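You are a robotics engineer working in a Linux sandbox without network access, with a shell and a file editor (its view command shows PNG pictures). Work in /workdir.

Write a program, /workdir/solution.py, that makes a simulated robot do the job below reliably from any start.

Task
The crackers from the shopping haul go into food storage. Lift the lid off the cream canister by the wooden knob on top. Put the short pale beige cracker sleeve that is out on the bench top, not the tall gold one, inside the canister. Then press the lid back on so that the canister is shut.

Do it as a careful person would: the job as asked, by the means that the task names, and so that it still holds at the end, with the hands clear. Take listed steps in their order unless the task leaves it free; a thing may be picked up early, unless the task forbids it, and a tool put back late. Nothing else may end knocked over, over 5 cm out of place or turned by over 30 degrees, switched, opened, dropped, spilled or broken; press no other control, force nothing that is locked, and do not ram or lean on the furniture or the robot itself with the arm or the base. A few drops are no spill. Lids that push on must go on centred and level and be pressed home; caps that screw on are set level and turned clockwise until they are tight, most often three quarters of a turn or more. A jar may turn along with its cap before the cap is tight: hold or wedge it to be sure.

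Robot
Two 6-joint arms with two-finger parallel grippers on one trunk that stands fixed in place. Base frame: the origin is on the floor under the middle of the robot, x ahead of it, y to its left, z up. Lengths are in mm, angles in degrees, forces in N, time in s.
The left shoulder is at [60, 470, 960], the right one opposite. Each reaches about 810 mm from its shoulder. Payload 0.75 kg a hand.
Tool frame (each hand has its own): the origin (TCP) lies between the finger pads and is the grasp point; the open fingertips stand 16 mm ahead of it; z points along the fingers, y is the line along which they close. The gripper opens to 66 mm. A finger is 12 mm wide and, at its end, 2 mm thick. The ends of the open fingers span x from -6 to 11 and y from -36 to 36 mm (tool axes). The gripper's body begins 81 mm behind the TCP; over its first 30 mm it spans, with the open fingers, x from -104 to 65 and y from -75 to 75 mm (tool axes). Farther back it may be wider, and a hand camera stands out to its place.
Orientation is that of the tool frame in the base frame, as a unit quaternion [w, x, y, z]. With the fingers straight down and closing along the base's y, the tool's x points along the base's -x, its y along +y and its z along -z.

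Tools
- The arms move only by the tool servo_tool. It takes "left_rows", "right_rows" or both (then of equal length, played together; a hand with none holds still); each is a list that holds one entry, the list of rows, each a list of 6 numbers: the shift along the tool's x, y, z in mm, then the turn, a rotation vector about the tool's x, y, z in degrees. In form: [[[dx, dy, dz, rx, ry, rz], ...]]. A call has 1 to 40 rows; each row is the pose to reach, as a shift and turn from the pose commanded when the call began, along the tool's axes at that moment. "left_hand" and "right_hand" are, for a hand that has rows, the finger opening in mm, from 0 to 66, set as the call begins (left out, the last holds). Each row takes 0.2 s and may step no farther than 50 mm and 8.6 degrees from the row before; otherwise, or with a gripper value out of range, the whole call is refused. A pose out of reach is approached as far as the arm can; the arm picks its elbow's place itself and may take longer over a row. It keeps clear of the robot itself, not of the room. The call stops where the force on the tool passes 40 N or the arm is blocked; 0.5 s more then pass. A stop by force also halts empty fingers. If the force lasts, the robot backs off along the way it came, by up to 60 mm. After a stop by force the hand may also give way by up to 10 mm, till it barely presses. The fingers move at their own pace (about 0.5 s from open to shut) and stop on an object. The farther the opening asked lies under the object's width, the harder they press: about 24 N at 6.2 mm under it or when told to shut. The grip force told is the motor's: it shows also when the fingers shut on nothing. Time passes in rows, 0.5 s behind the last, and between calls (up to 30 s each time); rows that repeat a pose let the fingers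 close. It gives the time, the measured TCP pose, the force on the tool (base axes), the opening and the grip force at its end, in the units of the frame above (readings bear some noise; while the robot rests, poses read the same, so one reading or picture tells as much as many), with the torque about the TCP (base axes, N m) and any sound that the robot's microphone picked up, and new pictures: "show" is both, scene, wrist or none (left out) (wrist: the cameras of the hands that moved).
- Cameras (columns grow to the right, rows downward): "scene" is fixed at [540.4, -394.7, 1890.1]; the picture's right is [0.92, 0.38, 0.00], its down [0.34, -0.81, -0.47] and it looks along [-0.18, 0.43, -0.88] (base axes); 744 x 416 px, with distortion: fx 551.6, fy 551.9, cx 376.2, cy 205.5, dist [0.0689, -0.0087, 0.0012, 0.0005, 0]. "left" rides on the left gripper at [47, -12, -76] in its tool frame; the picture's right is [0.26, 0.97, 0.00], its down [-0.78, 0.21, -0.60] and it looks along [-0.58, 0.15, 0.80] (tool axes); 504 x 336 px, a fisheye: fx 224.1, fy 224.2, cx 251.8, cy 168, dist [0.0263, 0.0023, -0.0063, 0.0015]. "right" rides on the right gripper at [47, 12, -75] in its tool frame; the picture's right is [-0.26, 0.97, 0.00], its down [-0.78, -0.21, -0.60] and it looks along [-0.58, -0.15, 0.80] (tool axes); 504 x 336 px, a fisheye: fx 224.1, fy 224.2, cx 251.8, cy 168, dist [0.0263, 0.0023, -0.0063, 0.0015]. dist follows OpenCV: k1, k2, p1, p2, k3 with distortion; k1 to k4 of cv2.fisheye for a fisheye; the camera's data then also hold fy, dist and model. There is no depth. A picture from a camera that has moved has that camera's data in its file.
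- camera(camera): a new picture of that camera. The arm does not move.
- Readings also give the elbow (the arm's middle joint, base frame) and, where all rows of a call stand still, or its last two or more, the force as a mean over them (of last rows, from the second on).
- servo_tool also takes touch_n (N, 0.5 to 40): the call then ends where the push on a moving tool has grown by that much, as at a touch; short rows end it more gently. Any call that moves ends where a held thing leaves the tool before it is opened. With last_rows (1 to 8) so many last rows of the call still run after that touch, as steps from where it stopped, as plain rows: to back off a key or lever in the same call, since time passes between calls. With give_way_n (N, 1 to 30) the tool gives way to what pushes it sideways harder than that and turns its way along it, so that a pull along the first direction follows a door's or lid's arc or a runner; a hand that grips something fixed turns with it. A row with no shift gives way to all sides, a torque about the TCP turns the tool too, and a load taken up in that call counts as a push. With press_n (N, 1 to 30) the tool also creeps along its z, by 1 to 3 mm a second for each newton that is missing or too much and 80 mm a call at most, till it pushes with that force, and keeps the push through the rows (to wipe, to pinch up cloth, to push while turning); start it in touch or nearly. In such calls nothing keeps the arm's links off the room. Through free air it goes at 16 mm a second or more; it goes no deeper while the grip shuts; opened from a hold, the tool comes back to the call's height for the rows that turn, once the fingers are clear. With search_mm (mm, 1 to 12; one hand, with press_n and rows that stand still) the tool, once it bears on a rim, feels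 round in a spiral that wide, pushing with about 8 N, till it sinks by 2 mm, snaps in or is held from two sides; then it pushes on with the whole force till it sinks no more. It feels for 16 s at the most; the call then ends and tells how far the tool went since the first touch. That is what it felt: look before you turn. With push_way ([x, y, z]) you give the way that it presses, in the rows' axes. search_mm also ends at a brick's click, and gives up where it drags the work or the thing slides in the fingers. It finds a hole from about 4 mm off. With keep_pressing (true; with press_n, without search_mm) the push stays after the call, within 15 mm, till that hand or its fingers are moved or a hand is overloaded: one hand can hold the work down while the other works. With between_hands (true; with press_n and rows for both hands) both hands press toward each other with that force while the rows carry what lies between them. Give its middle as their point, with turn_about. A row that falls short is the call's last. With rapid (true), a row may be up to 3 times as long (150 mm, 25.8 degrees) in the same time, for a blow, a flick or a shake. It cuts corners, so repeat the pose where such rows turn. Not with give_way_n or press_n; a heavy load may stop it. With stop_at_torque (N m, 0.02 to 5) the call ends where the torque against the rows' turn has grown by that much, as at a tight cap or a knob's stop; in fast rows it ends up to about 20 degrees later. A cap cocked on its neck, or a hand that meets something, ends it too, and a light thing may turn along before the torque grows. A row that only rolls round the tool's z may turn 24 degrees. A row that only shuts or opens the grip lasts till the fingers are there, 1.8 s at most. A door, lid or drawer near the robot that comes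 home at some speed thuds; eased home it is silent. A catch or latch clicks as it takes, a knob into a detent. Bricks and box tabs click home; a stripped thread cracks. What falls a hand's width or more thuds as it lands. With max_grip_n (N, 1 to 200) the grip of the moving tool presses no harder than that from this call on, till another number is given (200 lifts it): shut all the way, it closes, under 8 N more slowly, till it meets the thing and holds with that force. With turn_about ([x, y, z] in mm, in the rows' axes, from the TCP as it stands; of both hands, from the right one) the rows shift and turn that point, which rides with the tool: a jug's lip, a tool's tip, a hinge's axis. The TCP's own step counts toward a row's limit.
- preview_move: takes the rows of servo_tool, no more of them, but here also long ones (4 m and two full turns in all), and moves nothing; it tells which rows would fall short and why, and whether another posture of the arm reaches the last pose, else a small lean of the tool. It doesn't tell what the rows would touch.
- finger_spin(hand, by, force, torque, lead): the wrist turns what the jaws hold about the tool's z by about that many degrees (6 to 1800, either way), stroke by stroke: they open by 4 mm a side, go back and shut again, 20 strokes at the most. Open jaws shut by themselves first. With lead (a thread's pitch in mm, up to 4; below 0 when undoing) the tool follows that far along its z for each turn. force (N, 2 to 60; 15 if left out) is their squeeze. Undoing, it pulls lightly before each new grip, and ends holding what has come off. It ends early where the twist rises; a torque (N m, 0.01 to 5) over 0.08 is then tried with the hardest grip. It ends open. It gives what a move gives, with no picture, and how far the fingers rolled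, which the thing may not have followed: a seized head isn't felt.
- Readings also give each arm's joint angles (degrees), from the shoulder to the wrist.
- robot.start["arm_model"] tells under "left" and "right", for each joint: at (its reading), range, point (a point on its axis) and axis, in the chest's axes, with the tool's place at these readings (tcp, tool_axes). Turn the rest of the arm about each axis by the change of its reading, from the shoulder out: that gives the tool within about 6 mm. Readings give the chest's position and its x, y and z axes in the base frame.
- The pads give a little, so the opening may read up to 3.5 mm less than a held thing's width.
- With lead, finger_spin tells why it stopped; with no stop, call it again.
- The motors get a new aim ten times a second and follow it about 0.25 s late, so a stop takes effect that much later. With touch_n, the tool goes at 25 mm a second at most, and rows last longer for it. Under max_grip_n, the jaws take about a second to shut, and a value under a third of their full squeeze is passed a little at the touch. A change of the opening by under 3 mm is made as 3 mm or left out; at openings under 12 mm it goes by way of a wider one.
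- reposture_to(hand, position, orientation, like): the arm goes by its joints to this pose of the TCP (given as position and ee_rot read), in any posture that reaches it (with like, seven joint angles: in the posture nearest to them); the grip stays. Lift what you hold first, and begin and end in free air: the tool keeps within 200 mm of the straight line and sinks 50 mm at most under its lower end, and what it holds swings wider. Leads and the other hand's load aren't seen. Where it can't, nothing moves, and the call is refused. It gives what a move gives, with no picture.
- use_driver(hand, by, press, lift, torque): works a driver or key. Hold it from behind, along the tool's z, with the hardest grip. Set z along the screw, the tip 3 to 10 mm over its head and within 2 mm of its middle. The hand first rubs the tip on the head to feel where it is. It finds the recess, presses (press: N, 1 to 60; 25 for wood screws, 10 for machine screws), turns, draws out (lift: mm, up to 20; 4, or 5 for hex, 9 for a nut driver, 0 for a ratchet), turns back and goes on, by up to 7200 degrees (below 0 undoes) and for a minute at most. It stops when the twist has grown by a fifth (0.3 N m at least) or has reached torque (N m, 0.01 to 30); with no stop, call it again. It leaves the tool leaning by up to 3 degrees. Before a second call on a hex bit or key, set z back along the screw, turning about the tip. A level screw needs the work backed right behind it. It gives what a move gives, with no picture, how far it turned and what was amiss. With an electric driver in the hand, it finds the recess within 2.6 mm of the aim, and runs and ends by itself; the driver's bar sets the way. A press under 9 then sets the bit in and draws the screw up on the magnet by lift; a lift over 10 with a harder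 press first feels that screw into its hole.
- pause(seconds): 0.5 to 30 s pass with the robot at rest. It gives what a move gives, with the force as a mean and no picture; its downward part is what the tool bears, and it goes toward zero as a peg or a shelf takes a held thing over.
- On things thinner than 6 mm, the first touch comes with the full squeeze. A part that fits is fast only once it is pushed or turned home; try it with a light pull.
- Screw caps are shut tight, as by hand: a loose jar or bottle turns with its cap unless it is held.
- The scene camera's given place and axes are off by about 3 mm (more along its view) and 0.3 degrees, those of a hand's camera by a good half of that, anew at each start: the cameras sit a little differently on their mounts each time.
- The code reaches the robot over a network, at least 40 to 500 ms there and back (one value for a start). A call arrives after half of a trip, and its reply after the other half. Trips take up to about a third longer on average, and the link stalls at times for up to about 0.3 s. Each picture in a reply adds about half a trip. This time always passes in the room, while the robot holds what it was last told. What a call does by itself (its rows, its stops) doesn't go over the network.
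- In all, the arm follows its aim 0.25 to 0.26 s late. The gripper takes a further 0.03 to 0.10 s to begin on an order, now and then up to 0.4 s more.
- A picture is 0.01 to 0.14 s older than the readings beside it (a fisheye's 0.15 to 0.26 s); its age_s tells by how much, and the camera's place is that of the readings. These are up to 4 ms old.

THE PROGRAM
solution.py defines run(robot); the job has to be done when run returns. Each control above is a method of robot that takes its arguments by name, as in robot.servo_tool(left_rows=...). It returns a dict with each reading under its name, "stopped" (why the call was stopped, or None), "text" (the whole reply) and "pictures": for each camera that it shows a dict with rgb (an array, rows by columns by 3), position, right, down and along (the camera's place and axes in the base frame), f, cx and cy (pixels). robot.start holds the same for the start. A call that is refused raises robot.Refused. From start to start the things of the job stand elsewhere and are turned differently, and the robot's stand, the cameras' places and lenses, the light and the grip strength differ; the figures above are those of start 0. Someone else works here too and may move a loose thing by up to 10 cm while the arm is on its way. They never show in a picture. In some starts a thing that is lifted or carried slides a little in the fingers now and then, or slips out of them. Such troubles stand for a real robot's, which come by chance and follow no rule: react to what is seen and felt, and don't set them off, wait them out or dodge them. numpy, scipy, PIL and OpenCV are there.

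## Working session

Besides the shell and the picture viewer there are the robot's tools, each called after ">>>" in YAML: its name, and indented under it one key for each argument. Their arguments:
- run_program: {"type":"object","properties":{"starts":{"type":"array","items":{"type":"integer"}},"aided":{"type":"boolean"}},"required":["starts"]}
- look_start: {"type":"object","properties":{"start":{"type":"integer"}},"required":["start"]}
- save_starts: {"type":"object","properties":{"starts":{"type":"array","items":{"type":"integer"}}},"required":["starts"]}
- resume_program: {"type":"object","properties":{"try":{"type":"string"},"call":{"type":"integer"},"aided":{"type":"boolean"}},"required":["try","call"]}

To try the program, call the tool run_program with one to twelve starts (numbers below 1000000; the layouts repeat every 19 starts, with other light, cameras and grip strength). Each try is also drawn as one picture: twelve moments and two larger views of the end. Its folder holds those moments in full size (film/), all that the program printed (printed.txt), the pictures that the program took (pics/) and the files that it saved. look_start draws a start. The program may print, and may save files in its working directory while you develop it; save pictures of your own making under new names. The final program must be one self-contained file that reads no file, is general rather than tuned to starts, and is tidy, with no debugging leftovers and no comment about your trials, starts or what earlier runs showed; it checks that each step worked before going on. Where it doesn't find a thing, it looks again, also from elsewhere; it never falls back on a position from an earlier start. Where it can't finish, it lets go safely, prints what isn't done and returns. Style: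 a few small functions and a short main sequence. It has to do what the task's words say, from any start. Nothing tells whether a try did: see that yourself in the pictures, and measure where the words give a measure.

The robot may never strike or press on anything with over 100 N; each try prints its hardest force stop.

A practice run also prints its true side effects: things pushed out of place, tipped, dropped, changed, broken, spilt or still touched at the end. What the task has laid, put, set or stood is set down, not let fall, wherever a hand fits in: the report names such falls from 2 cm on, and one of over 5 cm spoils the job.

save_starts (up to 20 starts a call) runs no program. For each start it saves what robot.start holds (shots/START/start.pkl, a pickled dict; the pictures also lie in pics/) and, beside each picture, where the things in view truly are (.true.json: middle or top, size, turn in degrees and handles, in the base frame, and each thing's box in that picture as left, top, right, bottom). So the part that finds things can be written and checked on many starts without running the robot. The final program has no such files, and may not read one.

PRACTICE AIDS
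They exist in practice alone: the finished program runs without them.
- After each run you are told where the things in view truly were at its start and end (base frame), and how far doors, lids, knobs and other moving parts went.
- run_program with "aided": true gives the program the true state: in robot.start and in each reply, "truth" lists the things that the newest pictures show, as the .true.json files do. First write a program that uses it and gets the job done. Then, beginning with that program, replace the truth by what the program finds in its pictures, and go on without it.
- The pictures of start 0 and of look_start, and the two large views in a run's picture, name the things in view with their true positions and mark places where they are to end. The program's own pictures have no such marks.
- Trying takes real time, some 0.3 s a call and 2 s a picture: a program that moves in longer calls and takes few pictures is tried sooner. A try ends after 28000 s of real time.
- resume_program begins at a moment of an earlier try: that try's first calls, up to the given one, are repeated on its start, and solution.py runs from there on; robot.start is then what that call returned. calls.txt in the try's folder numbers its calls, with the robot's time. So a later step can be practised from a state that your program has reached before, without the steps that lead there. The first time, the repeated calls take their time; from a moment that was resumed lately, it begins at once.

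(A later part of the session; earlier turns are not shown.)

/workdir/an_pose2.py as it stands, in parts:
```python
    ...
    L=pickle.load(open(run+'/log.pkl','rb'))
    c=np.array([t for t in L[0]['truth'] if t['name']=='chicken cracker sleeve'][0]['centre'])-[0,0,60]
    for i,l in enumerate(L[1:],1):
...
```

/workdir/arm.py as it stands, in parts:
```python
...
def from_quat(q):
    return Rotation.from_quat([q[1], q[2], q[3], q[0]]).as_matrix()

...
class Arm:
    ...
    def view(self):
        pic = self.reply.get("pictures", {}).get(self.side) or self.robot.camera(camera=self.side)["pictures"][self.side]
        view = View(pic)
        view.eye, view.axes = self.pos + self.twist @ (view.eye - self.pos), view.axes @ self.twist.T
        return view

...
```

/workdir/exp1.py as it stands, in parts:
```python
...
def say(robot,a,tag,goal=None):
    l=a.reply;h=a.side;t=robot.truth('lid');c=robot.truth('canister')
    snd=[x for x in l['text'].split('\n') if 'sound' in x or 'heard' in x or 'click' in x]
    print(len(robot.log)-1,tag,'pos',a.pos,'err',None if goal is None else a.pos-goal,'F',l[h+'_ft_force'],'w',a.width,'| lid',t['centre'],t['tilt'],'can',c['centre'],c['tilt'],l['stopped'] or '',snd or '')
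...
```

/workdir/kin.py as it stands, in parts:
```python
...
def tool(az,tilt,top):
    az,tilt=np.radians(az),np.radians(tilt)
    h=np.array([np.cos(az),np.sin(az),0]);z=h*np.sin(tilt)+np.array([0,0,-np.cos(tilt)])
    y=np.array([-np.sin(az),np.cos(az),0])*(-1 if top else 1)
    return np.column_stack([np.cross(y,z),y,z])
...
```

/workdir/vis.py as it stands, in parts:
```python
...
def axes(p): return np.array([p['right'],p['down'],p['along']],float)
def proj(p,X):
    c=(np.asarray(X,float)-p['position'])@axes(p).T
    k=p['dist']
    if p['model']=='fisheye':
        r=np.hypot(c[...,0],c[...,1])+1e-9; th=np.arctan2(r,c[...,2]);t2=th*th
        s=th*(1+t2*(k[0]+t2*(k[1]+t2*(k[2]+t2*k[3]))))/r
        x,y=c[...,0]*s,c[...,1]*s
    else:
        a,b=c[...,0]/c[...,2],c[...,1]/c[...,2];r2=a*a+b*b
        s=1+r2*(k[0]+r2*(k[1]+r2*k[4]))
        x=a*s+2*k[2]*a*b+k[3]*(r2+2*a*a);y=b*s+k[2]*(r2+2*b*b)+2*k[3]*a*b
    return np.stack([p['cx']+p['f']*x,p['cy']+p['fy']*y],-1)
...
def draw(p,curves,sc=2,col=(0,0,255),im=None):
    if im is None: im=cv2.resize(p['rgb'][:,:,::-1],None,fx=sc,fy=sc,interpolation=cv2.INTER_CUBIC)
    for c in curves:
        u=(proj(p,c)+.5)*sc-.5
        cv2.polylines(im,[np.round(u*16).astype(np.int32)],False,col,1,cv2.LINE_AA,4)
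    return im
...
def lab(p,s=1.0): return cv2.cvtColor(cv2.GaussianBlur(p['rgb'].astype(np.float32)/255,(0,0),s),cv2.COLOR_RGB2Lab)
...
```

```bash
cd /workdir; cat > see.py <<'EOF'
from dataclasses import dataclass, field

import cv2
import numpy as np
from scipy.spatial.transform import Rotation

UP = np.array([0.0, 0.0, 1.0])
BENCH = 860.0


# ---------------------------------------------------------------- geometry

def unit(v):
    return v / np.linalg.norm(v, axis=-1, keepdims=True)


def turn(degrees):
    return Rotation.from_rotvec(degrees, degrees=True).as_matrix()


def rotvec(matrix):
    return Rotation.from_matrix(matrix).as_rotvec(degrees=True)


def heading(degrees):
    return turn(UP * degrees)[:, 0]


def bearing(v):
    return np.degrees(np.arctan2(v[1], v[0]))


def apart(a, b):
    """Distance seen from above."""
    return np.linalg.norm((a - b)[..., :2], axis=-1)


def lathe(*rings):
    """Corners of a round body, from (radius, height) pairs."""
    a = np.linspace(0, 2 * np.pi, 48, endpoint=False)
    return np.vstack([np.c_[r * np.cos(a), r * np.sin(a), np.full(48, z)] for r, z in rings])


def brick(length, width, *heights):
    """Corners of a box with slightly rounded upright edges."""
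    ring = lathe(*[(2, z) for z in heights])
    return ring + np.sign(ring) * [length / 2 - 2, width / 2 - 2, 0]


@dataclass(frozen=True, eq=False)
class Shape:
    """A thing's convex parts, with the origin under its middle. The first part is its top face."""
    name: str
    top: np.ndarray
    parts: list
    yaws: range = range(1)


def box_shape(name, length, width, height):
    top = brick(length, width, height)
    return Shape(name, top, [(brick(length, width, 0, height), 80), (top, 50)], range(0, 180, 10))


KNOB = lathe((6.4, 33.5), (9.6, 35.9), (10.45, 38.8), (9.6, 41.7), (6.4, 44.1))
LID = Shape("lid", lathe((55.3, 15)), [(lathe((55.7, 0), (55.7, 14.5), (54.7, 17), (51, 20.3), (8, 23)), 80), (KNOB, 30)])
CANISTER = Shape("canister", lathe((52, 135)), [(lathe((51, 0), (53, 2.5), (53, 135)), 70), (lathe((51, 135)), 50)])
SLEEVE = box_shape("short sleeve", 47.0, 43.3, 118.5)
FALLEN = box_shape("fallen sleeve", 118.5, 45.0, 45.0)
TALL = box_shape("tall sleeve", 45.4, 36.0, 197.5)


@dataclass
class Thing:
    shape: Shape
    pos: np.ndarray
    rot: np.ndarray = field(default_factory=lambda: np.eye(3))
    score: float = 0.0
    seen: float = 0.0

    def place(self, points):
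        return points @ self.rot.T + self.pos


# ---------------------------------------------------------------- seeing

def sample(image, uv):
    flat = uv.reshape(-1, uv.shape[-2], 2).astype(np.float32)
    return cv2.remap(image, flat, None, cv2.INTER_LINEAR).reshape(uv.shape[:-1] + image.shape[2:])


class View:
    def __init__(self, pic):
        self.pic = pic
        self.eye = np.array(pic["position"], float)
        self.axes = np.array([pic["right"], pic["down"], pic["along"]], float)
        self.lab = cv2.cvtColor(cv2.GaussianBlur(pic["rgb"].astype(np.float32) / 255, (0, 0), 0.9), cv2.COLOR_RGB2Lab)
        self.tone = self.lab * np.float32([0.4, 1.3, 1.0])
        light = (self.lab[..., 0] > 30).astype(np.uint8)
        self.clear = cv2.erode(light, np.ones((7, 7), np.uint8), borderValue=0).astype(np.float32)

    def project(self, points):
        c = (points - self.eye) @ self.axes.T
        k, r = self.pic["dist"], np.hypot(c[..., 0], c[..., 1]) + 1e-9
        if self.pic["model"] == "fisheye":
            t = np.minimum(np.arctan2(r, c[..., 2]), 1.6)
            xy = c[..., :2] * (t * np.polyval([k[3], k[2], k[1], k[0], 1], t * t) / r)[..., None]
        else:
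            x, y = c[..., 0] / c[..., 2], c[..., 1] / c[..., 2]
            s = x * x + y * y
            g = np.polyval([k[4], k[1], k[0], 1], np.minimum(s, 1.5))
            xy = np.stack([x * g + 2 * k[2] * x * y + k[3] * (s + 2 * x * x),
                           y * g + 2 * k[3] * x * y + k[2] * (s + 2 * y * y)], -1)
        return xy * [self.pic["f"], self.pic["fy"]] + [self.pic["cx"], self.pic["cy"]]

    def shows(self, uv):
        return sample(self.clear, uv) > 0.99


def outline(body, eye, count):
    """Evenly spread points and tangents on a convex body's outline, as seen from eye."""
    rays = body - eye
    ahead = unit(rays.mean(0))
    flat = (rays @ np.linalg.svd(ahead[None])[2][1:].T) / (rays @ ahead)[:, None]
    ring = cv2.convexHull(flat.astype(np.float32), returnPoints=False).ravel()
    ring = np.r_[ring, ring[0]]
    run = np.r_[0, np.cumsum(np.linalg.norm(np.diff(flat[ring], axis=0), axis=1))]
    at = (np.arange(count) + np.array([[0.5], [0.7], [0.3]])) * run[-1] / count
    points, after, before = np.stack([np.interp(at, run, body[ring, i], period=run[-1]) for i in range(3)], -1)
    return points, unit(after - before)


def edges(view, points, tangents, reach):
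    """For each outline point: the way across, how far off the picture's edge lies, its strength, and if it shows."""
    uv = view.project(points)
    normal = unit((view.project(points + 0.1 * tangents) - uv)[:, ::-1] * [1, -1])
    steps = np.arange(-reach - 1, reach + 1.01, 0.5)
    line = uv[:, None] + steps[:, None] * normal[:, None]
    profile = sample(view.tone, line)
    slope = np.linalg.norm(profile[:, 2:] - profile[:, :-2], axis=2) * view.shows(line)[:, 1:-1]
    peak = (slope[:, 1:-1] >= slope[:, 2:]) & (slope[:, 1:-1] >= slope[:, :-2])
    merit = peak * slope[:, 1:-1] / (slope[:, 1:-1] + 1.0) * (1 - 0.5 * (steps[2:-2] / reach) ** 2)
    best = merit.argmax(1)
    a, b, c = (slope[np.arange(len(uv)), best + i] for i in range(3))
    miss = np.clip(steps[best + 2] + 0.25 * (c - a) / np.maximum(2 * b - a - c, 1e-6), -reach, reach)
    seen = view.shows(uv)
    strength = np.clip((b - 0.25) / 0.5, 0, 1) * (merit.max(1) > 0) * (np.minimum(a, c) > 0) * seen
    return normal, miss, strength, seen


def fit(view, thing, slack, reaches=(8, 6, 4, 3, 2, 2)):
    """Shifts and turns a thing till its outline lies on the picture's edges; slack says how freely."""
    moved, prior = np.zeros(6), np.diag(1 / np.square(slack))
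    for reach in reaches:
        traced = [outline(thing.place(body), view.eye, count) for body, count in thing.shape.parts]
        points, tangents = (np.vstack(x) for x in zip(*traced))
        normal, miss, strength, seen = edges(view, points, tangents, reach)
        motions = np.array([np.broadcast_to(a, points.shape) for a in np.eye(3)]
                           + [np.cross(np.radians(a), points - thing.pos) for a in np.eye(3)])
        jac = ((view.project(points + 0.1 * motions) - view.project(points)) * normal).sum(2).T * 10
        step = np.zeros(6)
        for width in (1.0, 0.6, 0.35, 0.25):
            weight = strength / (1 + ((miss - jac @ step) / (width * reach)) ** 2) ** 2
            step = np.linalg.solve(jac.T * weight @ jac + prior, jac.T * weight @ miss - prior @ moved)
        score = (strength * (np.abs(miss - jac @ step) < 1.0)).sum() / max(seen.sum(), 1)
        thing, moved = Thing(thing.shape, thing.pos + step[:3], turn(step[3:]) @ thing.rot, score, seen.mean()), moved + step
    return thing


def plane(centre, half, cell):
    """A level square grid of points."""
    x, y = np.meshgrid(*[np.arange(-half, half + 1, cell)] * 2, indexing="ij")
    return centre + np.dstack([x, y, 0 * x])


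def guesses(view, shape, centre, half, count=10):
    """Poses at centre's height where the picture shows the rim of the shape's top face, best first."""
    cell, pad = 3, 22
    grid = plane(centre, half + cell * pad, cell)
    uv = view.project(grid + UP * shape.top[0, 2])
    tone, clear = sample(view.tone, uv), sample(view.clear, uv)
    dx, dy = np.gradient(tone, axis=(0, 1))
    slopes = [np.linalg.norm(dx * np.cos(a) + dy * np.sin(a), axis=2) * clear for a in np.arange(12, dtype=np.float32) * np.pi / 12]
    ridges = [(slopes[i] - slopes[i - 6]) / (slopes[i] + 1.0) for i in range(12)]
    size, votes = len(grid) - 2 * pad, []
    for yaw in shape.yaws:
        points, tangents = outline(shape.top @ turn(UP * yaw).T, UP * 1e4, 32)
        ways = np.round(bearing(tangents.T) / 15 + 6).astype(int) % 12
        spots = np.round(points / cell).astype(int) + pad
        votes.append(np.mean([ridges[w][i:i + size, j:j + size] for w, (i, j, _) in zip(ways, spots)], axis=0))
    best = np.max(votes, axis=0)
    peaks = np.argwhere((best == cv2.dilate(best, np.ones((7, 7)))) & (best > 0.1))
    peaks = sorted(peaks, key=lambda p: -best[tuple(p)])[:count]
    return [Thing(shape, grid[i + pad, j + pad], turn(UP * shape.yaws[np.argmax([v[i, j] for v in votes])]), best[i, j]) for i, j in peaks]
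EOF
cat > dv.py <<'EOF'
import pickle,json,glob,time,sys
from see import *
import vis
from vis import sheet
np.set_printoptions(precision=1,suppress=True,linewidth=200)
NAMES={'lid':LID,'canister':CANISTER,'chicken cracker sleeve':SLEEVE,'butter cracker sleeve':TALL}
def shot(i):
    s=pickle.load(open(f'shots/{i}/start.pkl','rb'))
    t=json.load(open(glob.glob(f'shots/{i}/pics/*scene*.true.json')[0]))['things']
    c=np.array([x for x in t if x['name'] in('canister','lid')][0]['centre']);c[2]=860
    return s,{LID:c+[0,0,121],SLEEVE:c+[-20,200,0],TALL:c+[-10,370,0]}
def show(view,things,sc=1.5,label=None):
    im=vis.draw(view.pic,[],sc)
    for t in things:
        if t is None: continue
        for b,n in t.shape.parts:
            p,tn=outline(t.place(b),view.eye,n)
            nor,miss,st,seen=edges(view,p,tn,2)
            for u,m,s,e in zip((view.project(p)+.5)*sc-.5,miss,st,seen):
                if abs(u).max()<3000: cv2.circle(im,tuple(int(x) for x in np.round(u)),1,(255,128,0) if not e else (0,200,0) if s>.3 and abs(m)<1 else (0,0,255),-1)
    if label: cv2.putText(im,str(label),(5,22),0,.7,(0,0,255),2)
    return im
EOF
cat > t_find.py <<'EOF'
from dv import *
for i in range(19):
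    s,T=shot(i);v=View(s['pictures']['scene'])
    for sh,p in T.items():
        t0=time.time()
        g=guesses(v,sh,np.array([500,0,p[2]]),550,12);t1=time.time()
        f=[fit(v,x,[8,8,3,.3,.3,10],(4,3,2,2)) for x in g]
        ok=[k for k,x in enumerate(f) if apart(x.pos,p)<10]
        bad=[x for x in f if apart(x.pos,p)>=10 and x.seen>.4]
        b=max(bad,key=lambda x:x.score)
        tr=fit(v,Thing(sh,p),[8,8,3,.3,.3,10],(4,3,2,2))
        print(i,'%-13s'%sh.name,'rank',ok,['%.2f/%.2f'%(f[k].score,f[k].seen) for k in ok],'true %.2f/%.2f'%(tr.score,tr.seen),tr.pos-p,'| bad %.2f/%.2f'%(b.score,b.seen),(b.pos-T[LID]).round(),'%.2fs %.2fs'%(t1-t0,time.time()-t1))
EOF
python t_find.py
```

```text
0 lid           rank [0] ['0.90/1.00'] true 0.54/1.00 [-0.  -0.3  0.1] | bad 0.53/1.00 [-21. 107.  -0.] 0.11s 0.05s
0 short sleeve  rank [1] ['0.92/0.94'] true 0.64/0.95 [0.2 3.  0.1] | bad 0.85/1.00 [ -12.  426. -122.] 0.11s 0.05s
0 tall sleeve   rank [] [] true 0.60/1.00 [1.9 2.4 0.1] | bad 0.87/1.00 [  -7.  359. -122.] 0.10s 0.05s
1 lid           rank [0] ['0.82/1.00'] true 0.81/1.00 [ 5.2  5.1 -1.3] | bad 0.42/1.00 [-19.  11.   0.] 0.06s 0.05s
1 short sleeve  rank [0] ['0.93/1.00'] true 0.92/1.00 [ 6.6  4.4 -0.9] | bad 0.81/1.00 [  20.  392. -121.] 0.10s 0.05s
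1 tall sleeve   rank [0] ['0.96/1.00'] true 0.95/1.00 [ 6.1  3.9 -0.2] | bad 0.67/1.00 [ -36.  201. -121.] 0.10s 0.05s
2 lid           rank [0] ['0.91/1.00'] true 0.90/1.00 [-0.1 -4.1 -1. ] | bad 0.40/0.95 [295.  80.  -0.] 0.06s 0.05s
2 short sleeve  rank [0] ['0.92/1.00'] true 0.88/1.00 [-0.5 -2.2 -0.9] | bad 0.63/1.00 [ 229.  111. -121.] 0.10s 0.05s
2 tall sleeve   rank [] [] true 0.00/0.00 [0. 0. 0.] | bad 0.69/1.00 [ 205.  111. -121.] 0.10s 0.05s
3 lid           rank [0] ['0.82/1.00'] true 0.85/1.00 [ 1.6 -1.4 -1.4] | bad 0.51/1.00 [259.  66.  -0.] 0.05s 0.05s
3 short sleeve  rank [0] ['0.98/1.00'] true 0.98/1.00 [ 2.7 -1.  -0.8] | bad 0.85/1.00 [  18.  385. -121.] 0.09s 0.05s
3 tall sleeve   rank [0] ['0.96/1.00'] true 0.96/1.00 [ 2.7 -1.5 -0.5] | bad 0.63/1.00 [-186.  -10. -121.] 0.09s 0.06s
4 lid           rank [] [] true 0.36/0.96 [0.1 0.7 0.1] | bad 0.81/0.95 [11. -2. -3.] 0.06s 0.05s
4 short sleeve  rank [] [] true 0.60/0.95 [ 2.4 -1.3 -0.9] | bad 0.98/1.00 [  -9.  199. -123.] 0.08s 0.05s
4 tall sleeve   rank [] [] true 0.00/0.00 [0. 0. 0.] | bad 0.69/0.94 [ -28.  212. -121.] 0.09s 0.05s
5 lid           rank [0] ['1.00/1.00'] true 1.00/1.00 [ 3.9 -0.2 -5.7] | bad 0.47/1.00 [ 26. 325.  -0.] 0.06s 0.05s
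5 short sleeve  rank [1] ['0.97/1.00'] true 0.98/1.00 [ 4.4 -0.8 -1.2] | bad 0.82/1.00 [  -4.  365. -122.] 0.10s 0.05s
5 tall sleeve   rank [2] ['0.96/1.00'] true 0.94/1.00 [ 5.6 -1.8 -0.1] | bad 0.67/1.00 [ -14.  143. -121.] 0.09s 0.05s
6 lid           rank [0] ['0.83/1.00'] true 0.83/1.00 [-3.2 -4.1 -2. ] | bad 0.55/0.74 [130. 692.   0.] 0.05s 0.05s
6 short sleeve  rank [0] ['0.95/1.00'] true 0.95/1.00 [-3.9 -3.4 -1.2] | bad 0.82/1.00 [  21.  387. -121.] 0.09s 0.05s
6 tall sleeve   rank [1] ['0.95/1.00'] true 0.96/1.00 [-4.8 -3.4 -0.3] | bad 0.66/1.00 [ -58.  193. -121.] 0.11s 0.06s
7 lid           rank [0] ['0.75/1.00'] true 0.74/1.00 [ 1.7 -6.8 -1.5] | bad 0.44/0.67 [379.  17.  -1.] 0.06s 0.05s
7 short sleeve  rank [0] ['0.92/1.00'] true 0.95/1.00 [ 1.9 -8.3 -1.5] | bad 0.80/1.00 [  29.  371. -121.] 0.10s 0.05s
7 tall sleeve   rank [1] ['0.95/1.00'] true 0.42/1.00 [-0.4  1.3 -0.4] | bad 0.62/1.00 [ -55.  196. -121.] 0.11s 0.05s
8 lid           rank [0] ['0.83/1.00'] true 0.85/1.00 [ 2.3  0.8 -2. ] | bad 0.52/0.41 [403.  21.  -0.] 0.06s 0.05s
8 short sleeve  rank [0] ['0.98/1.00'] true 0.98/1.00 [ 2.7  0.8 -1.1] | bad 0.79/1.00 [  21.  382. -121.] 0.11s 0.05s
8 tall sleeve   rank [0] ['0.96/1.00'] true 0.96/1.00 [ 2.   0.5 -0.3] | bad 0.72/1.00 [ -46.  204. -121.] 0.10s 0.05s
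9 lid           rank [0] ['0.72/0.91'] true 0.73/0.91 [ 1.1 -4.3 -0.9] | bad 0.55/0.86 [-26. -27.  -0.] 0.06s 0.05s
9 short sleeve  rank [0] ['0.98/0.92'] true 0.98/0.92 [ 1.8 -4.4 -1.5] | bad 0.91/0.82 [  19.  414. -121.] 0.10s 0.05s
9 tall sleeve   rank [1] ['0.98/0.84'] true 0.98/0.84 [ 1.9 -4.7 -0.8] | bad 0.79/0.95 [ -44.  165. -121.] 0.10s 0.05s
10 lid           rank [0] ['0.80/1.00'] true 0.78/1.00 [-3.5  2.3 -1.9] | bad 0.48/1.00 [237.  84.  -0.] 0.05s 0.05s
10 short sleeve  rank [0] ['0.98/1.00'] true 0.99/1.00 [-3.1  2.5 -1.2] | bad 0.85/1.00 [  23.  377. -120.] 0.09s 0.05s
10 tall sleeve   rank [1] ['0.92/1.00'] true 0.89/1.00 [-2.9  3.3 -1.2] | bad 0.69/1.00 [ -59.  212. -121.] 0.10s 0.05s
11 lid           rank [0] ['0.85/1.00'] true 0.85/1.00 [-4.6 -5.  -2.3] | bad 0.39/1.00 [-26.  19.  -0.] 0.06s 0.05s
11 short sleeve  rank [0] ['1.00/1.00'] true 1.00/1.00 [-5.1 -4.9 -1.5] | bad 0.80/1.00 [   7.  377. -121.] 0.10s 0.05s
11 tall sleeve   rank [0] ['0.96/1.00'] true 0.95/1.00 [-6.  -5.4 -0.5] | bad 0.56/1.00 [ 216.  107. -121.] 0.09s 0.05s
12 lid           rank [0] ['0.78/1.00'] true 0.79/1.00 [ 0.6 -4.  -1.1] | bad 0.46/0.85 [484.  13.   0.] 0.06s 0.05s
12 short sleeve  rank [0] ['0.98/1.00'] true 0.98/1.00 [ 2.8 -6.  -1.9] | bad 0.84/1.00 [  26.  360. -121.] 0.09s 0.05s
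12 tall sleeve   rank [0] ['0.88/1.00'] true 0.87/1.00 [ 1.2 -6.3 -0.7] | bad 0.68/1.00 [ -50.  212. -121.] 0.09s 0.05s
13 lid           rank [0] ['0.85/0.94'] true 0.37/0.93 [-1.6 -2.4  0.3] | bad 0.39/1.00 [50. 15.  0.] 0.05s 0.05s
13 short sleeve  rank [1] ['0.90/0.86'] true 0.90/0.86 [-7.   0.9 -0.8] | bad 0.75/1.00 [ -37.  392. -122.] 0.08s 0.05s
13 tall sleeve   rank [0] ['0.99/0.92'] true 0.99/0.92 [-6.7  0.5 -0.7] | bad 0.79/0.85 [  -5.  197. -121.] 0.09s 0.05s
14 lid           rank [1] ['0.67/1.00'] true 0.66/1.00 [-2.3  6.5 -1.6] | bad 0.50/1.00 [-13.  61.   0.] 0.05s 0.05s
14 short sleeve  rank [0] ['0.87/1.00'] true 0.90/1.00 [-2.1  4.1 -1.8] | bad 0.76/0.48 [   5.  364. -121.] 0.08s 0.05s
14 tall sleeve   rank [] [] true 0.89/0.47 [-3.2  3.2 -0.4] | bad 0.68/1.00 [ -37.  231. -121.] 0.08s 0.05s
15 lid           rank [0] ['0.76/1.00'] true 0.73/1.00 [-1.4 -0.4 -2.1] | bad 0.47/0.65 [168. -39.  -0.] 0.05s 0.05s
15 short sleeve  rank [0] ['0.84/0.82'] true 0.84/0.82 [-2.6 -0.4 -0.8] | bad 0.86/1.00 [ -12.  379. -121.] 0.09s 0.05s
15 tall sleeve   rank [0] ['0.98/1.00'] true 0.98/1.00 [-3.  -1.8 -0.5] | bad 0.82/0.81 [ -21.  201. -121.] 0.08s 0.05s
16 lid           rank [0] ['0.92/0.86'] true 0.93/0.86 [ 2.   2.4 -1.9] | bad 0.36/0.72 [393.  14.  -0.] 0.05s 0.05s
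16 short sleeve  rank [0] ['0.97/1.00'] true 0.96/1.00 [ 1.9  3.4 -0.5] | bad 0.95/0.62 [   0.  396. -121.] 0.09s 0.05s
16 tall sleeve   rank [4] ['0.99/0.66'] true 0.99/0.66 [2.2 3.5 0.2] | bad 0.62/1.00 [ -25.  200. -121.] 0.09s 0.05s
17 lid           rank [0] ['0.98/0.93'] true 0.99/0.94 [-3.2 -0.8 -5.1] | bad 0.44/1.00 [-27. 162.  -0.] 0.06s 0.05s
17 short sleeve  rank [0] ['0.91/0.89'] true 0.91/0.89 [-4.4 -0.8 -1.4] | bad 0.75/1.00 [ -19.  402. -121.] 0.09s 0.05s
17 tall sleeve   rank [1] ['0.95/0.95'] true 0.90/0.95 [-4.8 -1.1 -0.7] | bad 0.65/0.88 [ -19.  185. -121.] 0.09s 0.05s
18 lid           rank [0] ['0.78/0.84'] true 0.78/0.84 [-0.2  3.4 -2. ] | bad 0.41/0.44 [299. 381.   0.] 0.05s 0.05s
18 short sleeve  rank [0] ['0.99/0.76'] true 0.99/0.76 [ 0.4  4.2 -1.3] | bad 0.71/0.62 [ 195.  505. -121.] 0.08s 0.05s
18 tall sleeve   rank [] [] true 0.96/0.22 [0.6 4.1 0.3] | bad 0.72/0.44 [ 220.  389. -121.] 0.09s 0.05s
```

```bash
cd /workdir; cat > t_col.py <<'EOF'
from dv import *
def tint(view,thing,body):
    mask=np.zeros(view.clear.shape,np.uint8)
    hull=cv2.convexHull(np.round(view.project(thing.place(body))).astype(np.int32))
    cv2.fillConvexPoly(mask,hull,1)
    inside=(mask>0)&(view.clear>0)
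    ring=(cv2.dilate(mask,np.ones((31,31)))>0)&(mask==0)&(view.clear>0)
    if inside.sum()<5: return np.zeros(4)
    sat=view.lab[...,2]/(view.lab[...,0]+16)*100
    red=view.lab[...,1]/(view.lab[...,0]+16)*100
    return np.array([np.percentile(sat[inside],50)-np.median(sat[ring]),np.percentile(sat[inside],85)-np.median(sat[ring]),np.percentile(red[inside],50)-np.median(red[ring]),np.median(view.lab[...,0][inside])-np.median(view.lab[...,0][ring])])
for i in range(19):
    s,T=shot(i);v=View(s['pictures']['scene']);out=[]
    for sh,p in T.items():
        g=guesses(v,sh,p,30,3)+[Thing(sh,p)]
        f=max([fit(v,x,[8,8,3,.3,.3,10],(4,3,2,2)) for x in g],key=lambda x:x.score)
        if f.seen<.4: out+=['-'];continue
        out+=[tint(v,f,sh.parts[0][0])]
        if sh is LID: out+=[tint(v,f,KNOB)]
    print(i,*out)
EOF
python t_col.py
```

```text
0 [ 1.9  8.  -1.1  9.7] [ 28.6  32.1   9.4 -20. ] [ 10.2  17.9   1.7 -21.1] [ 30.6  38.1   4.1 -27.9]
1 [ 2.1  4.  -0.6 18.3] [ 25.3  32.    8.6 -20.4] [0.7 6.5 0.5 9.7] [ 9.5 18.2  0.2  4.4]
2 [ 6.8  7.6 -2.3 25.1] [ 25.9  28.9  16.5 -24.9] [-1.2  3.3 -7.3 26.7] -
3 [ 1.9  4.5 -0.1 19.9] [ 27.   31.7  11.3 -20.1] [ 0.2  8.3  0.2 14.7] [10.3 19.  -0.1  3.1]
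4 [ 7.3  7.8 -0.5 14.6] [ 26.2  31.   12.3 -20.6] [ 5.6  8.8 -0.1 17.8] -
5 [ 4.8  6.6 -0.5 18.7] [ 27.5  30.4   9.  -22.4] [ 2.6 11.7  0.7 15.9] [ 19.8  29.5   0.7 -27.7]
6 [ 3.8  6.8 -0.9 20.5] [ 29.4  33.4  10.9 -23.7] [ 3.1 11.3  1.   9.1] [13.4 22.9  0.7 -1. ]
7 [ 4.5  6.9 -1.8 23.1] [ 25.8  31.5  13.3 -22.9] [ 3.1 10.8 -0.6  8.4] [10.  23.2  0.9  2.1]
8 [ 6.7  7.4 -0.9 19.3] [ 24.3  29.9  12.5 -19.8] [ 2.4  9.9 -0.6 14.2] [ 9.9 20.9  0.6  8. ]
9 [ 7.6  8.4 -1.1 15.9] [ 25.   30.    9.2 -22.1] [ 8.1 15.5  0.4  4. ] [ 26.7  36.2   0.5 -22.9]
10 [ 6.2  8.3 -0.9 21.9] [ 25.9  31.    9.6 -21.3] [ 6.3 11.8 -0.1  6.7] [10.3 24.6 -0.2  3.1]
11 [ 6.2  7.8 -0.9 23. ] [ 26.1  30.4  13.  -23.8] [ 2.3  8.8 -0.3 19.4] [10.  18.3  0.6  4.5]
12 [ 4.8  7.9 -1.2 18.4] [ 26.5  32.   13.4 -19.4] [ 4.9 11.  -0.3  5.5] [ 5.8 22.  -0.7  5.7]
13 [ 7.3  8.1 -0.7 18.1] [ 24.1  27.3  12.6 -24. ] [ 1.9 15.  -0.1 16.6] [ 14.4  22.1   1.  -12.5]
14 [ 3.5  6.9 -0.9 19.4] [ 27.7  31.6  11.8 -23.6] [ 2.9 11.9  1.7  4.6] [-7.5  5.2  1.8  9.7]
15 [ 7.5  8.3 -1.1 18.9] [ 24.5  28.1  11.  -23.2] [ 1.   3.4 -0.2 23.6] [ 2.3 13.9 -0.1 16.9]
16 [ 7.3  7.8 -0.4 11.8] [ 26.5  30.8  12.4 -20.4] [-0.7  4.9 -0.4 20.9] [11.2 19.2  1.3 -3.9]
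17 [ 5.   6.3  0.5 14.4] [ 25.5  28.3   9.1 -21.1] [ 2.5  8.8  1.  12.9] [ 15.3  25.8   0.9 -23.5]
18 [ 7.7  8.1 -0.9 21. ] [ 26.8  31.9  11.4 -24.3] [ 7.3 12.1  0.5  9.2] -
```

```bash
cd /workdir; cat > mov.py <<'EOF'
from see import *

JOINTS = [0, 1, 3, 4, 5, 6]
OPEN = 66


class Setback(Exception):
    """A step did not work; it is worth looking again and starting it over."""


def hand_rot(azimuth, lean):
    """The hand leaning from straight down towards azimuth, its camera on top."""
    side = heading(azimuth - 90)
    ahead = turn(side * lean) @ -UP
    return np.column_stack([np.cross(side, ahead), side, ahead])


class Arm:
    """One arm. pos is the TCP as read, rot its orientation corrected by what the hand's camera has seen."""

    def __init__(self, robot, side):
        self.robot, self.side = robot, side
        model, chest = robot.start["arm_model"][side], np.array(robot.start["chest position"])
        self.axes = unit(np.array(model["axis"])[JOINTS])
        self.points = np.array(model["point"])[JOINTS] + chest
        self.zero = np.array(model["at"])[JOINTS]
        self.limits = np.array(model["range"])[JOINTS] + [6, -6]
        self.limits[2, 0], self.limits[4, 0] = 36, 15
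        self.tool = np.array(model["tcp"]) + chest, np.array(model["tool_axes"]).T
        self.shoulder = self.points[1]
        self.twist, self.lag, self.extra = np.eye(3), np.zeros(6), np.zeros((2, 6))
        self.sounds = []
        self.read(robot.start)

    def forward(self, q):
        rot, shift, axes, points = np.eye(3), np.zeros(3), [], []
        for axis, point, spin in zip(self.axes, self.points, turn(self.axes * (q - self.zero)[:, None])):
            axes.append(rot @ axis)
            points.append(rot @ point + shift)
            rot, shift = rot @ spin, shift + rot @ (point - spin @ point)
        pos = rot @ self.tool[0] + shift
        return pos, rot @ self.tool[1], np.hstack([np.radians(np.cross(axes, pos - np.array(points))), axes]).T

    def inverse(self, pos, rot, near=None):
        """Joint angles for a pose, next to those given, else elbow up. None if out of reach."""
        q = near
        if near is None:
            q = np.array([bearing(pos - self.shoulder) * self.axes[0, 2], 20, 70, 0, 70, 180])
        for _ in range(25):
            at, facing, jac = self.forward(q)
            error = np.r_[pos - at, rotvec(rot @ facing.T)]
            if np.abs(error).max() < 0.02:
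                return q if near is not None else (q + 180) % 360 - 180
            step = np.linalg.solve(jac.T @ jac + 1e-3 * np.eye(6), jac.T @ error)
            q = q + step * min(1, 30 / np.abs(step).max())
        return None

    def leeway(self, q):
        """Degrees left to the nearest joint limit."""
        return -99 if q is None else min((q - self.limits[:, 0]).min(), (self.limits[:, 1] - q).min())

    def read(self, reply):
        self.reply = reply
        self.pos = np.array(reply[self.side + "_position"])
        rot = Rotation.from_quat(np.roll(reply[self.side + "_ee_rot"], -1)).as_matrix()
        self.q = np.array(reply[self.side + "_joint angles"])[JOINTS]
        exact = self.inverse(self.pos, rot, self.q)
        self.q = self.q if exact is None else exact
        self.rot = self.twist @ rot
        self.width = reply[self.side + "_grip_width"]
        self.sounds += re.findall("pop|snap", str(reply.get("heard")))

    def friction(self, q):
        """By how much each joint ends beyond its aim after falling and after rising."""
        out = apart(self.forward(q)[0], self.shoulder)
        return self.extra + [[0.15, out / 220, 1.0, 0.2, 0.35, 0.25], [-0.15, out / 2000, -0.1, -0.15, -0.15, -0.25]]

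    def follow(self, path, grip=None, hold=2, free=True, **options):
        """Runs through joint angles, aiming off by the joints' friction, which is learnt in free air."""
        if len(path) > 36:
            self.follow(path[:36], grip, 0, False, **options)
            return self.follow(path[36:], None, hold, free, **options)
        start, facing, _ = self.forward(self.q - self.lag)
        lag, way, mark, rows = self.lag, np.zeros(6), self.q, []
        for q in path:
            going = np.abs(q - mark) > 0.12
            way, mark = np.where(going, np.sign(q - mark), way), np.where(going, q, mark)
            falling, rising = self.friction(q)
            lag = np.where(way < 0, falling, np.where(way > 0, rising, lag))
            pos, rot, _ = self.forward(q - lag)
            rows.append([*(facing.T @ (pos - start)), *rotvec(facing.T @ rot)])
        options[self.side + "_rows"] = [np.round(rows + rows[-1:] * hold, 3).tolist()]
        if grip is not None:
            options[self.side + "_hand"] = grip
        self.read(self.robot.servo_tool(**options))
        miss = self.q - path[-1]
        self.lag = lag + miss
        if self.reply["stopped"]:
            self.lag, self.extra = self.friction(self.q).mean(0), np.zeros((2, 6))
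            raise Setback(f"the {self.side} arm stopped: {self.reply['stopped']}")
        if free:
            self.extra += 0.7 * np.array([way < 0, way > 0]) * np.clip(miss, -1, 1)

    def line(self, pos, rot=None, step=15, **options):
        swing = np.zeros(3) if rot is None else rotvec(rot @ self.rot.T)
        count = int(max(np.linalg.norm(pos - self.pos) / step, np.linalg.norm(swing) / 4)) + 1
        path = [self.q]
        for share in np.arange(1, count + 1) / count:
            path.append(self.inverse(self.pos + (pos - self.pos) * share, self.twist.T @ turn(swing * share) @ self.rot, path[-1]))
            if self.leeway(path[-1]) < -18:
                raise Setback(f"a place is out of the {self.side} arm's reach")
        self.follow(path[1:], **options)

    def settle(self, pos, rot, within=1.0, step=6):
        for _ in range(4):
            self.line(pos, rot, step)
            if np.abs(self.pos - pos).max() < within:
                return

    def travel(self, pos, rot):
        """Goes by the joints; for the empty hand, high over the bench."""
        self.twist = np.eye(3)
        goal = self.inverse(pos, rot)
        if self.leeway(goal) < -5:
            raise Setback(f"a place is out of the {self.side} arm's reach")
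        count = int(max(np.abs(goal - self.q).max() / 4.5, np.linalg.norm(pos - self.pos) / 18)) + 1
        self.follow(np.linspace(self.q, goal, count + 1)[1:], grip=OPEN)

    def fingers(self, opening):
        self.follow([self.q], grip=opening, hold=5, free=False)

    def view(self):
        view = View(self.robot.camera(camera=self.side)["pictures"][self.side])
        view.eye, view.axes = self.pos + self.twist @ (view.eye - self.pos), view.axes @ self.twist.T
        return view

    def level(self, thing):
        """Takes a thing just seen to stand truly upright, and corrects the hand's orientation by it."""
        fix = turn(np.degrees(np.cross(thing.rot[:, 2], UP)))
        self.twist, self.rot = fix @ self.twist, fix @ self.rot
        return Thing(thing.shape, self.pos + fix @ (thing.pos - self.pos), fix @ thing.rot, thing.score, thing.seen)
EOF
sed -i 's/^from dataclasses import dataclass, field/import re\nfrom dataclasses import dataclass, field/' see.py
cat > spy.py <<'EOF'
import pickle
class Spy:
    def __init__(s,r): s.r=r;s.start=r.start;s.log=[r.start];s.Refused=r.Refused
    def __getattr__(s,n):
        def f(**k):
            o=getattr(s.r,n)(**k);o['call']=n;o['args']=k;s.log.append(o);return o
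        return f
    def save(s): pickle.dump(s.log,open('log.pkl','wb'))
    def truth(s,name):
        for l in s.log[::-1]:
            for t in l.get('truth',[]) or []:
                if t['name']==name and (name!='lid' or t['size'][0]>105 and t['size'][0]<118 and t['size'][2]>40): return t
EOF
cat > exp2.py <<'EOF'
from mov import *
from spy import Spy
np.set_printoptions(precision=1,suppress=True,linewidth=200)
def tr(robot,name):
    t=robot.truth(name)
    return None if t is None else (t['centre'],t['yaw'],t['tilt'])
def say(robot,a,tag):
    print(len(robot.log)-1,tag,a.side,'pos',a.pos,'w',a.width,'q',a.q.round(),'F',round(np.linalg.norm(a.reply[a.side+'_ft_force'])),a.sounds,'| lid',tr(robot,'lid'),'can',tr(robot,'canister'),'slv',tr(robot,'chicken cracker sleeve'))
def locate(robot,a,th,half=60,tilt=4):
    v=a.view()
    g=guesses(v,th.shape,th.pos,half,4)+[th]
    f=max([fit(v,x,[10,10,10,tilt,tilt,10],(12,8,6,4,3,2,2)) for x in g],key=lambda x:x.score*min(1,x.seen/.3))
    print('  ',len(robot.log)-1,'seen',th.shape.name,f.pos,rotvec(f.rot),round(f.score,2),round(f.seen,2))
    return a.level(f) if f.score>.7 else th
def take(robot,a,th,az,lean,h):
    R=hand_rot(az,lean)
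    a.travel(np.r_[(th.pos-100*heading(az))[:2],1130],R);say(robot,a,'lookout')
    th=locate(robot,a,th)
    for up in (45,0):
        if th.shape is SLEEVE:
            y=bearing(th.rot[:,0]);R=hand_rot(az+(y-az+45)%90-45,lean)
        a.settle(th.pos+UP*(h+up),R,1.5);th=locate(robot,a,th,20,1.5);say(robot,a,'up %d'%up)
    a.fingers(0);a.view();say(robot,a,'grip')
    return th,R
def park(a,side=1):
    s=np.sign(a.shoulder[1])
    a.travel(a.shoulder+[250,0,200],hand_rot(side*35,30))
def run(robot):
    robot=Spy(robot)
    try:
        L,Rr=Arm(robot,'left'),Arm(robot,'right')
        c=np.array(robot.truth('lid')['centre'])*[1,1,0]+UP*860
        park(L);park(Rr);robot.camera(camera='scene');L.view();Rr.view()
        az=bearing(c-Rr.shoulder)+20
        lid,R=take(robot,Rr,Thing(LID,c+UP*121),az,33,41)
        can=Thing(CANISTER,lid.pos-UP*121)
        Rr.line(Rr.pos+UP*40,step=5);Rr.view();say(robot,Rr,'lift')
        Rr.line(Rr.pos-heading(az)*90);locate(robot,Rr,can);say(robot,Rr,'off')
        spot=can.pos+[0,-170,0]
        Rr.line(spot+UP*200);Rr.line(spot+UP*55);Rr.view();say(robot,Rr,'over spot')
        Rr.line(spot+UP*37,step=3,free=False);Rr.view();say(robot,Rr,'down')
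        Rr.fingers(OPEN);Rr.line(Rr.pos+UP*60);Rr.view();say(robot,Rr,'let go')
        Rr.line(np.r_[Rr.pos[:2],1130]);park(Rr)
        robot.camera(camera='scene')
        slv,R=take(robot,L,Thing(SLEEVE,np.array(robot.truth('chicken cracker sleeve')['centre'])-UP*60),0,30,100)
        z=L.pos[2];L.line(L.pos+UP*18,step=5);L.view();say(robot,L,'lift')
        st=c+[-55,115,0]
        L.line(np.r_[st[:2],z+18],hand_rot(az-90,30));L.view();say(robot,L,'over')
        L.line(np.r_[st[:2],z-3],step=3,free=False);L.view();say(robot,L,'down')
        L.fingers(OPEN);L.line(L.pos+UP*60);L.view();say(robot,L,'let go')
        L.line(np.r_[L.pos[:2]-100*heading(az-90)[:2],1130]);park(L)
        robot.camera(camera='scene')
        slv,R=take(robot,Rr,Thing(SLEEVE,st),az,44,110)
        Rr.line(Rr.pos+UP*20,step=5);Rr.view();say(robot,Rr,'lift')
        Rr.line(np.r_[(Rr.pos-heading(az)*30)[:2],can.pos[2]+135+110+15]);Rr.view();say(robot,Rr,'high')
        Rr.line(np.r_[(can.pos-heading(az)*80)[:2],Rr.pos[2]]);locate(robot,Rr,can);say(robot,Rr,'look')
        p=can.pos+heading(az)*8
        Rr.settle(p+UP*260,R,2);Rr.view();say(robot,Rr,'over')
        for z in (200,150,135,129,124):
            Rr.line(p+UP*z,R,step=6,free=z>140);Rr.view();robot.camera(camera='scene');say(robot,Rr,'z %d'%z)
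        Rr.fingers(Rr.width+10);Rr.view();say(robot,Rr,'let go')
        Rr.line(Rr.pos+UP*45,step=6);Rr.fingers(OPEN);Rr.view();say(robot,Rr,'up')
        R=hand_rot(az,33)
        for p in ([0,200],[-50,220],[-100,270]):
            Rr.settle(can.pos+heading(az)*p[0]+UP*p[1],R);locate(robot,Rr,can);say(robot,Rr,'measure')
        park(Rr);robot.camera(camera='scene')
    finally:
        robot.save()
EOF
cat > solution.py <<'EOF'
import sys
sys.path.insert(0,'/workdir')
from exp2 import run
EOF
```

```text
(no output)
```

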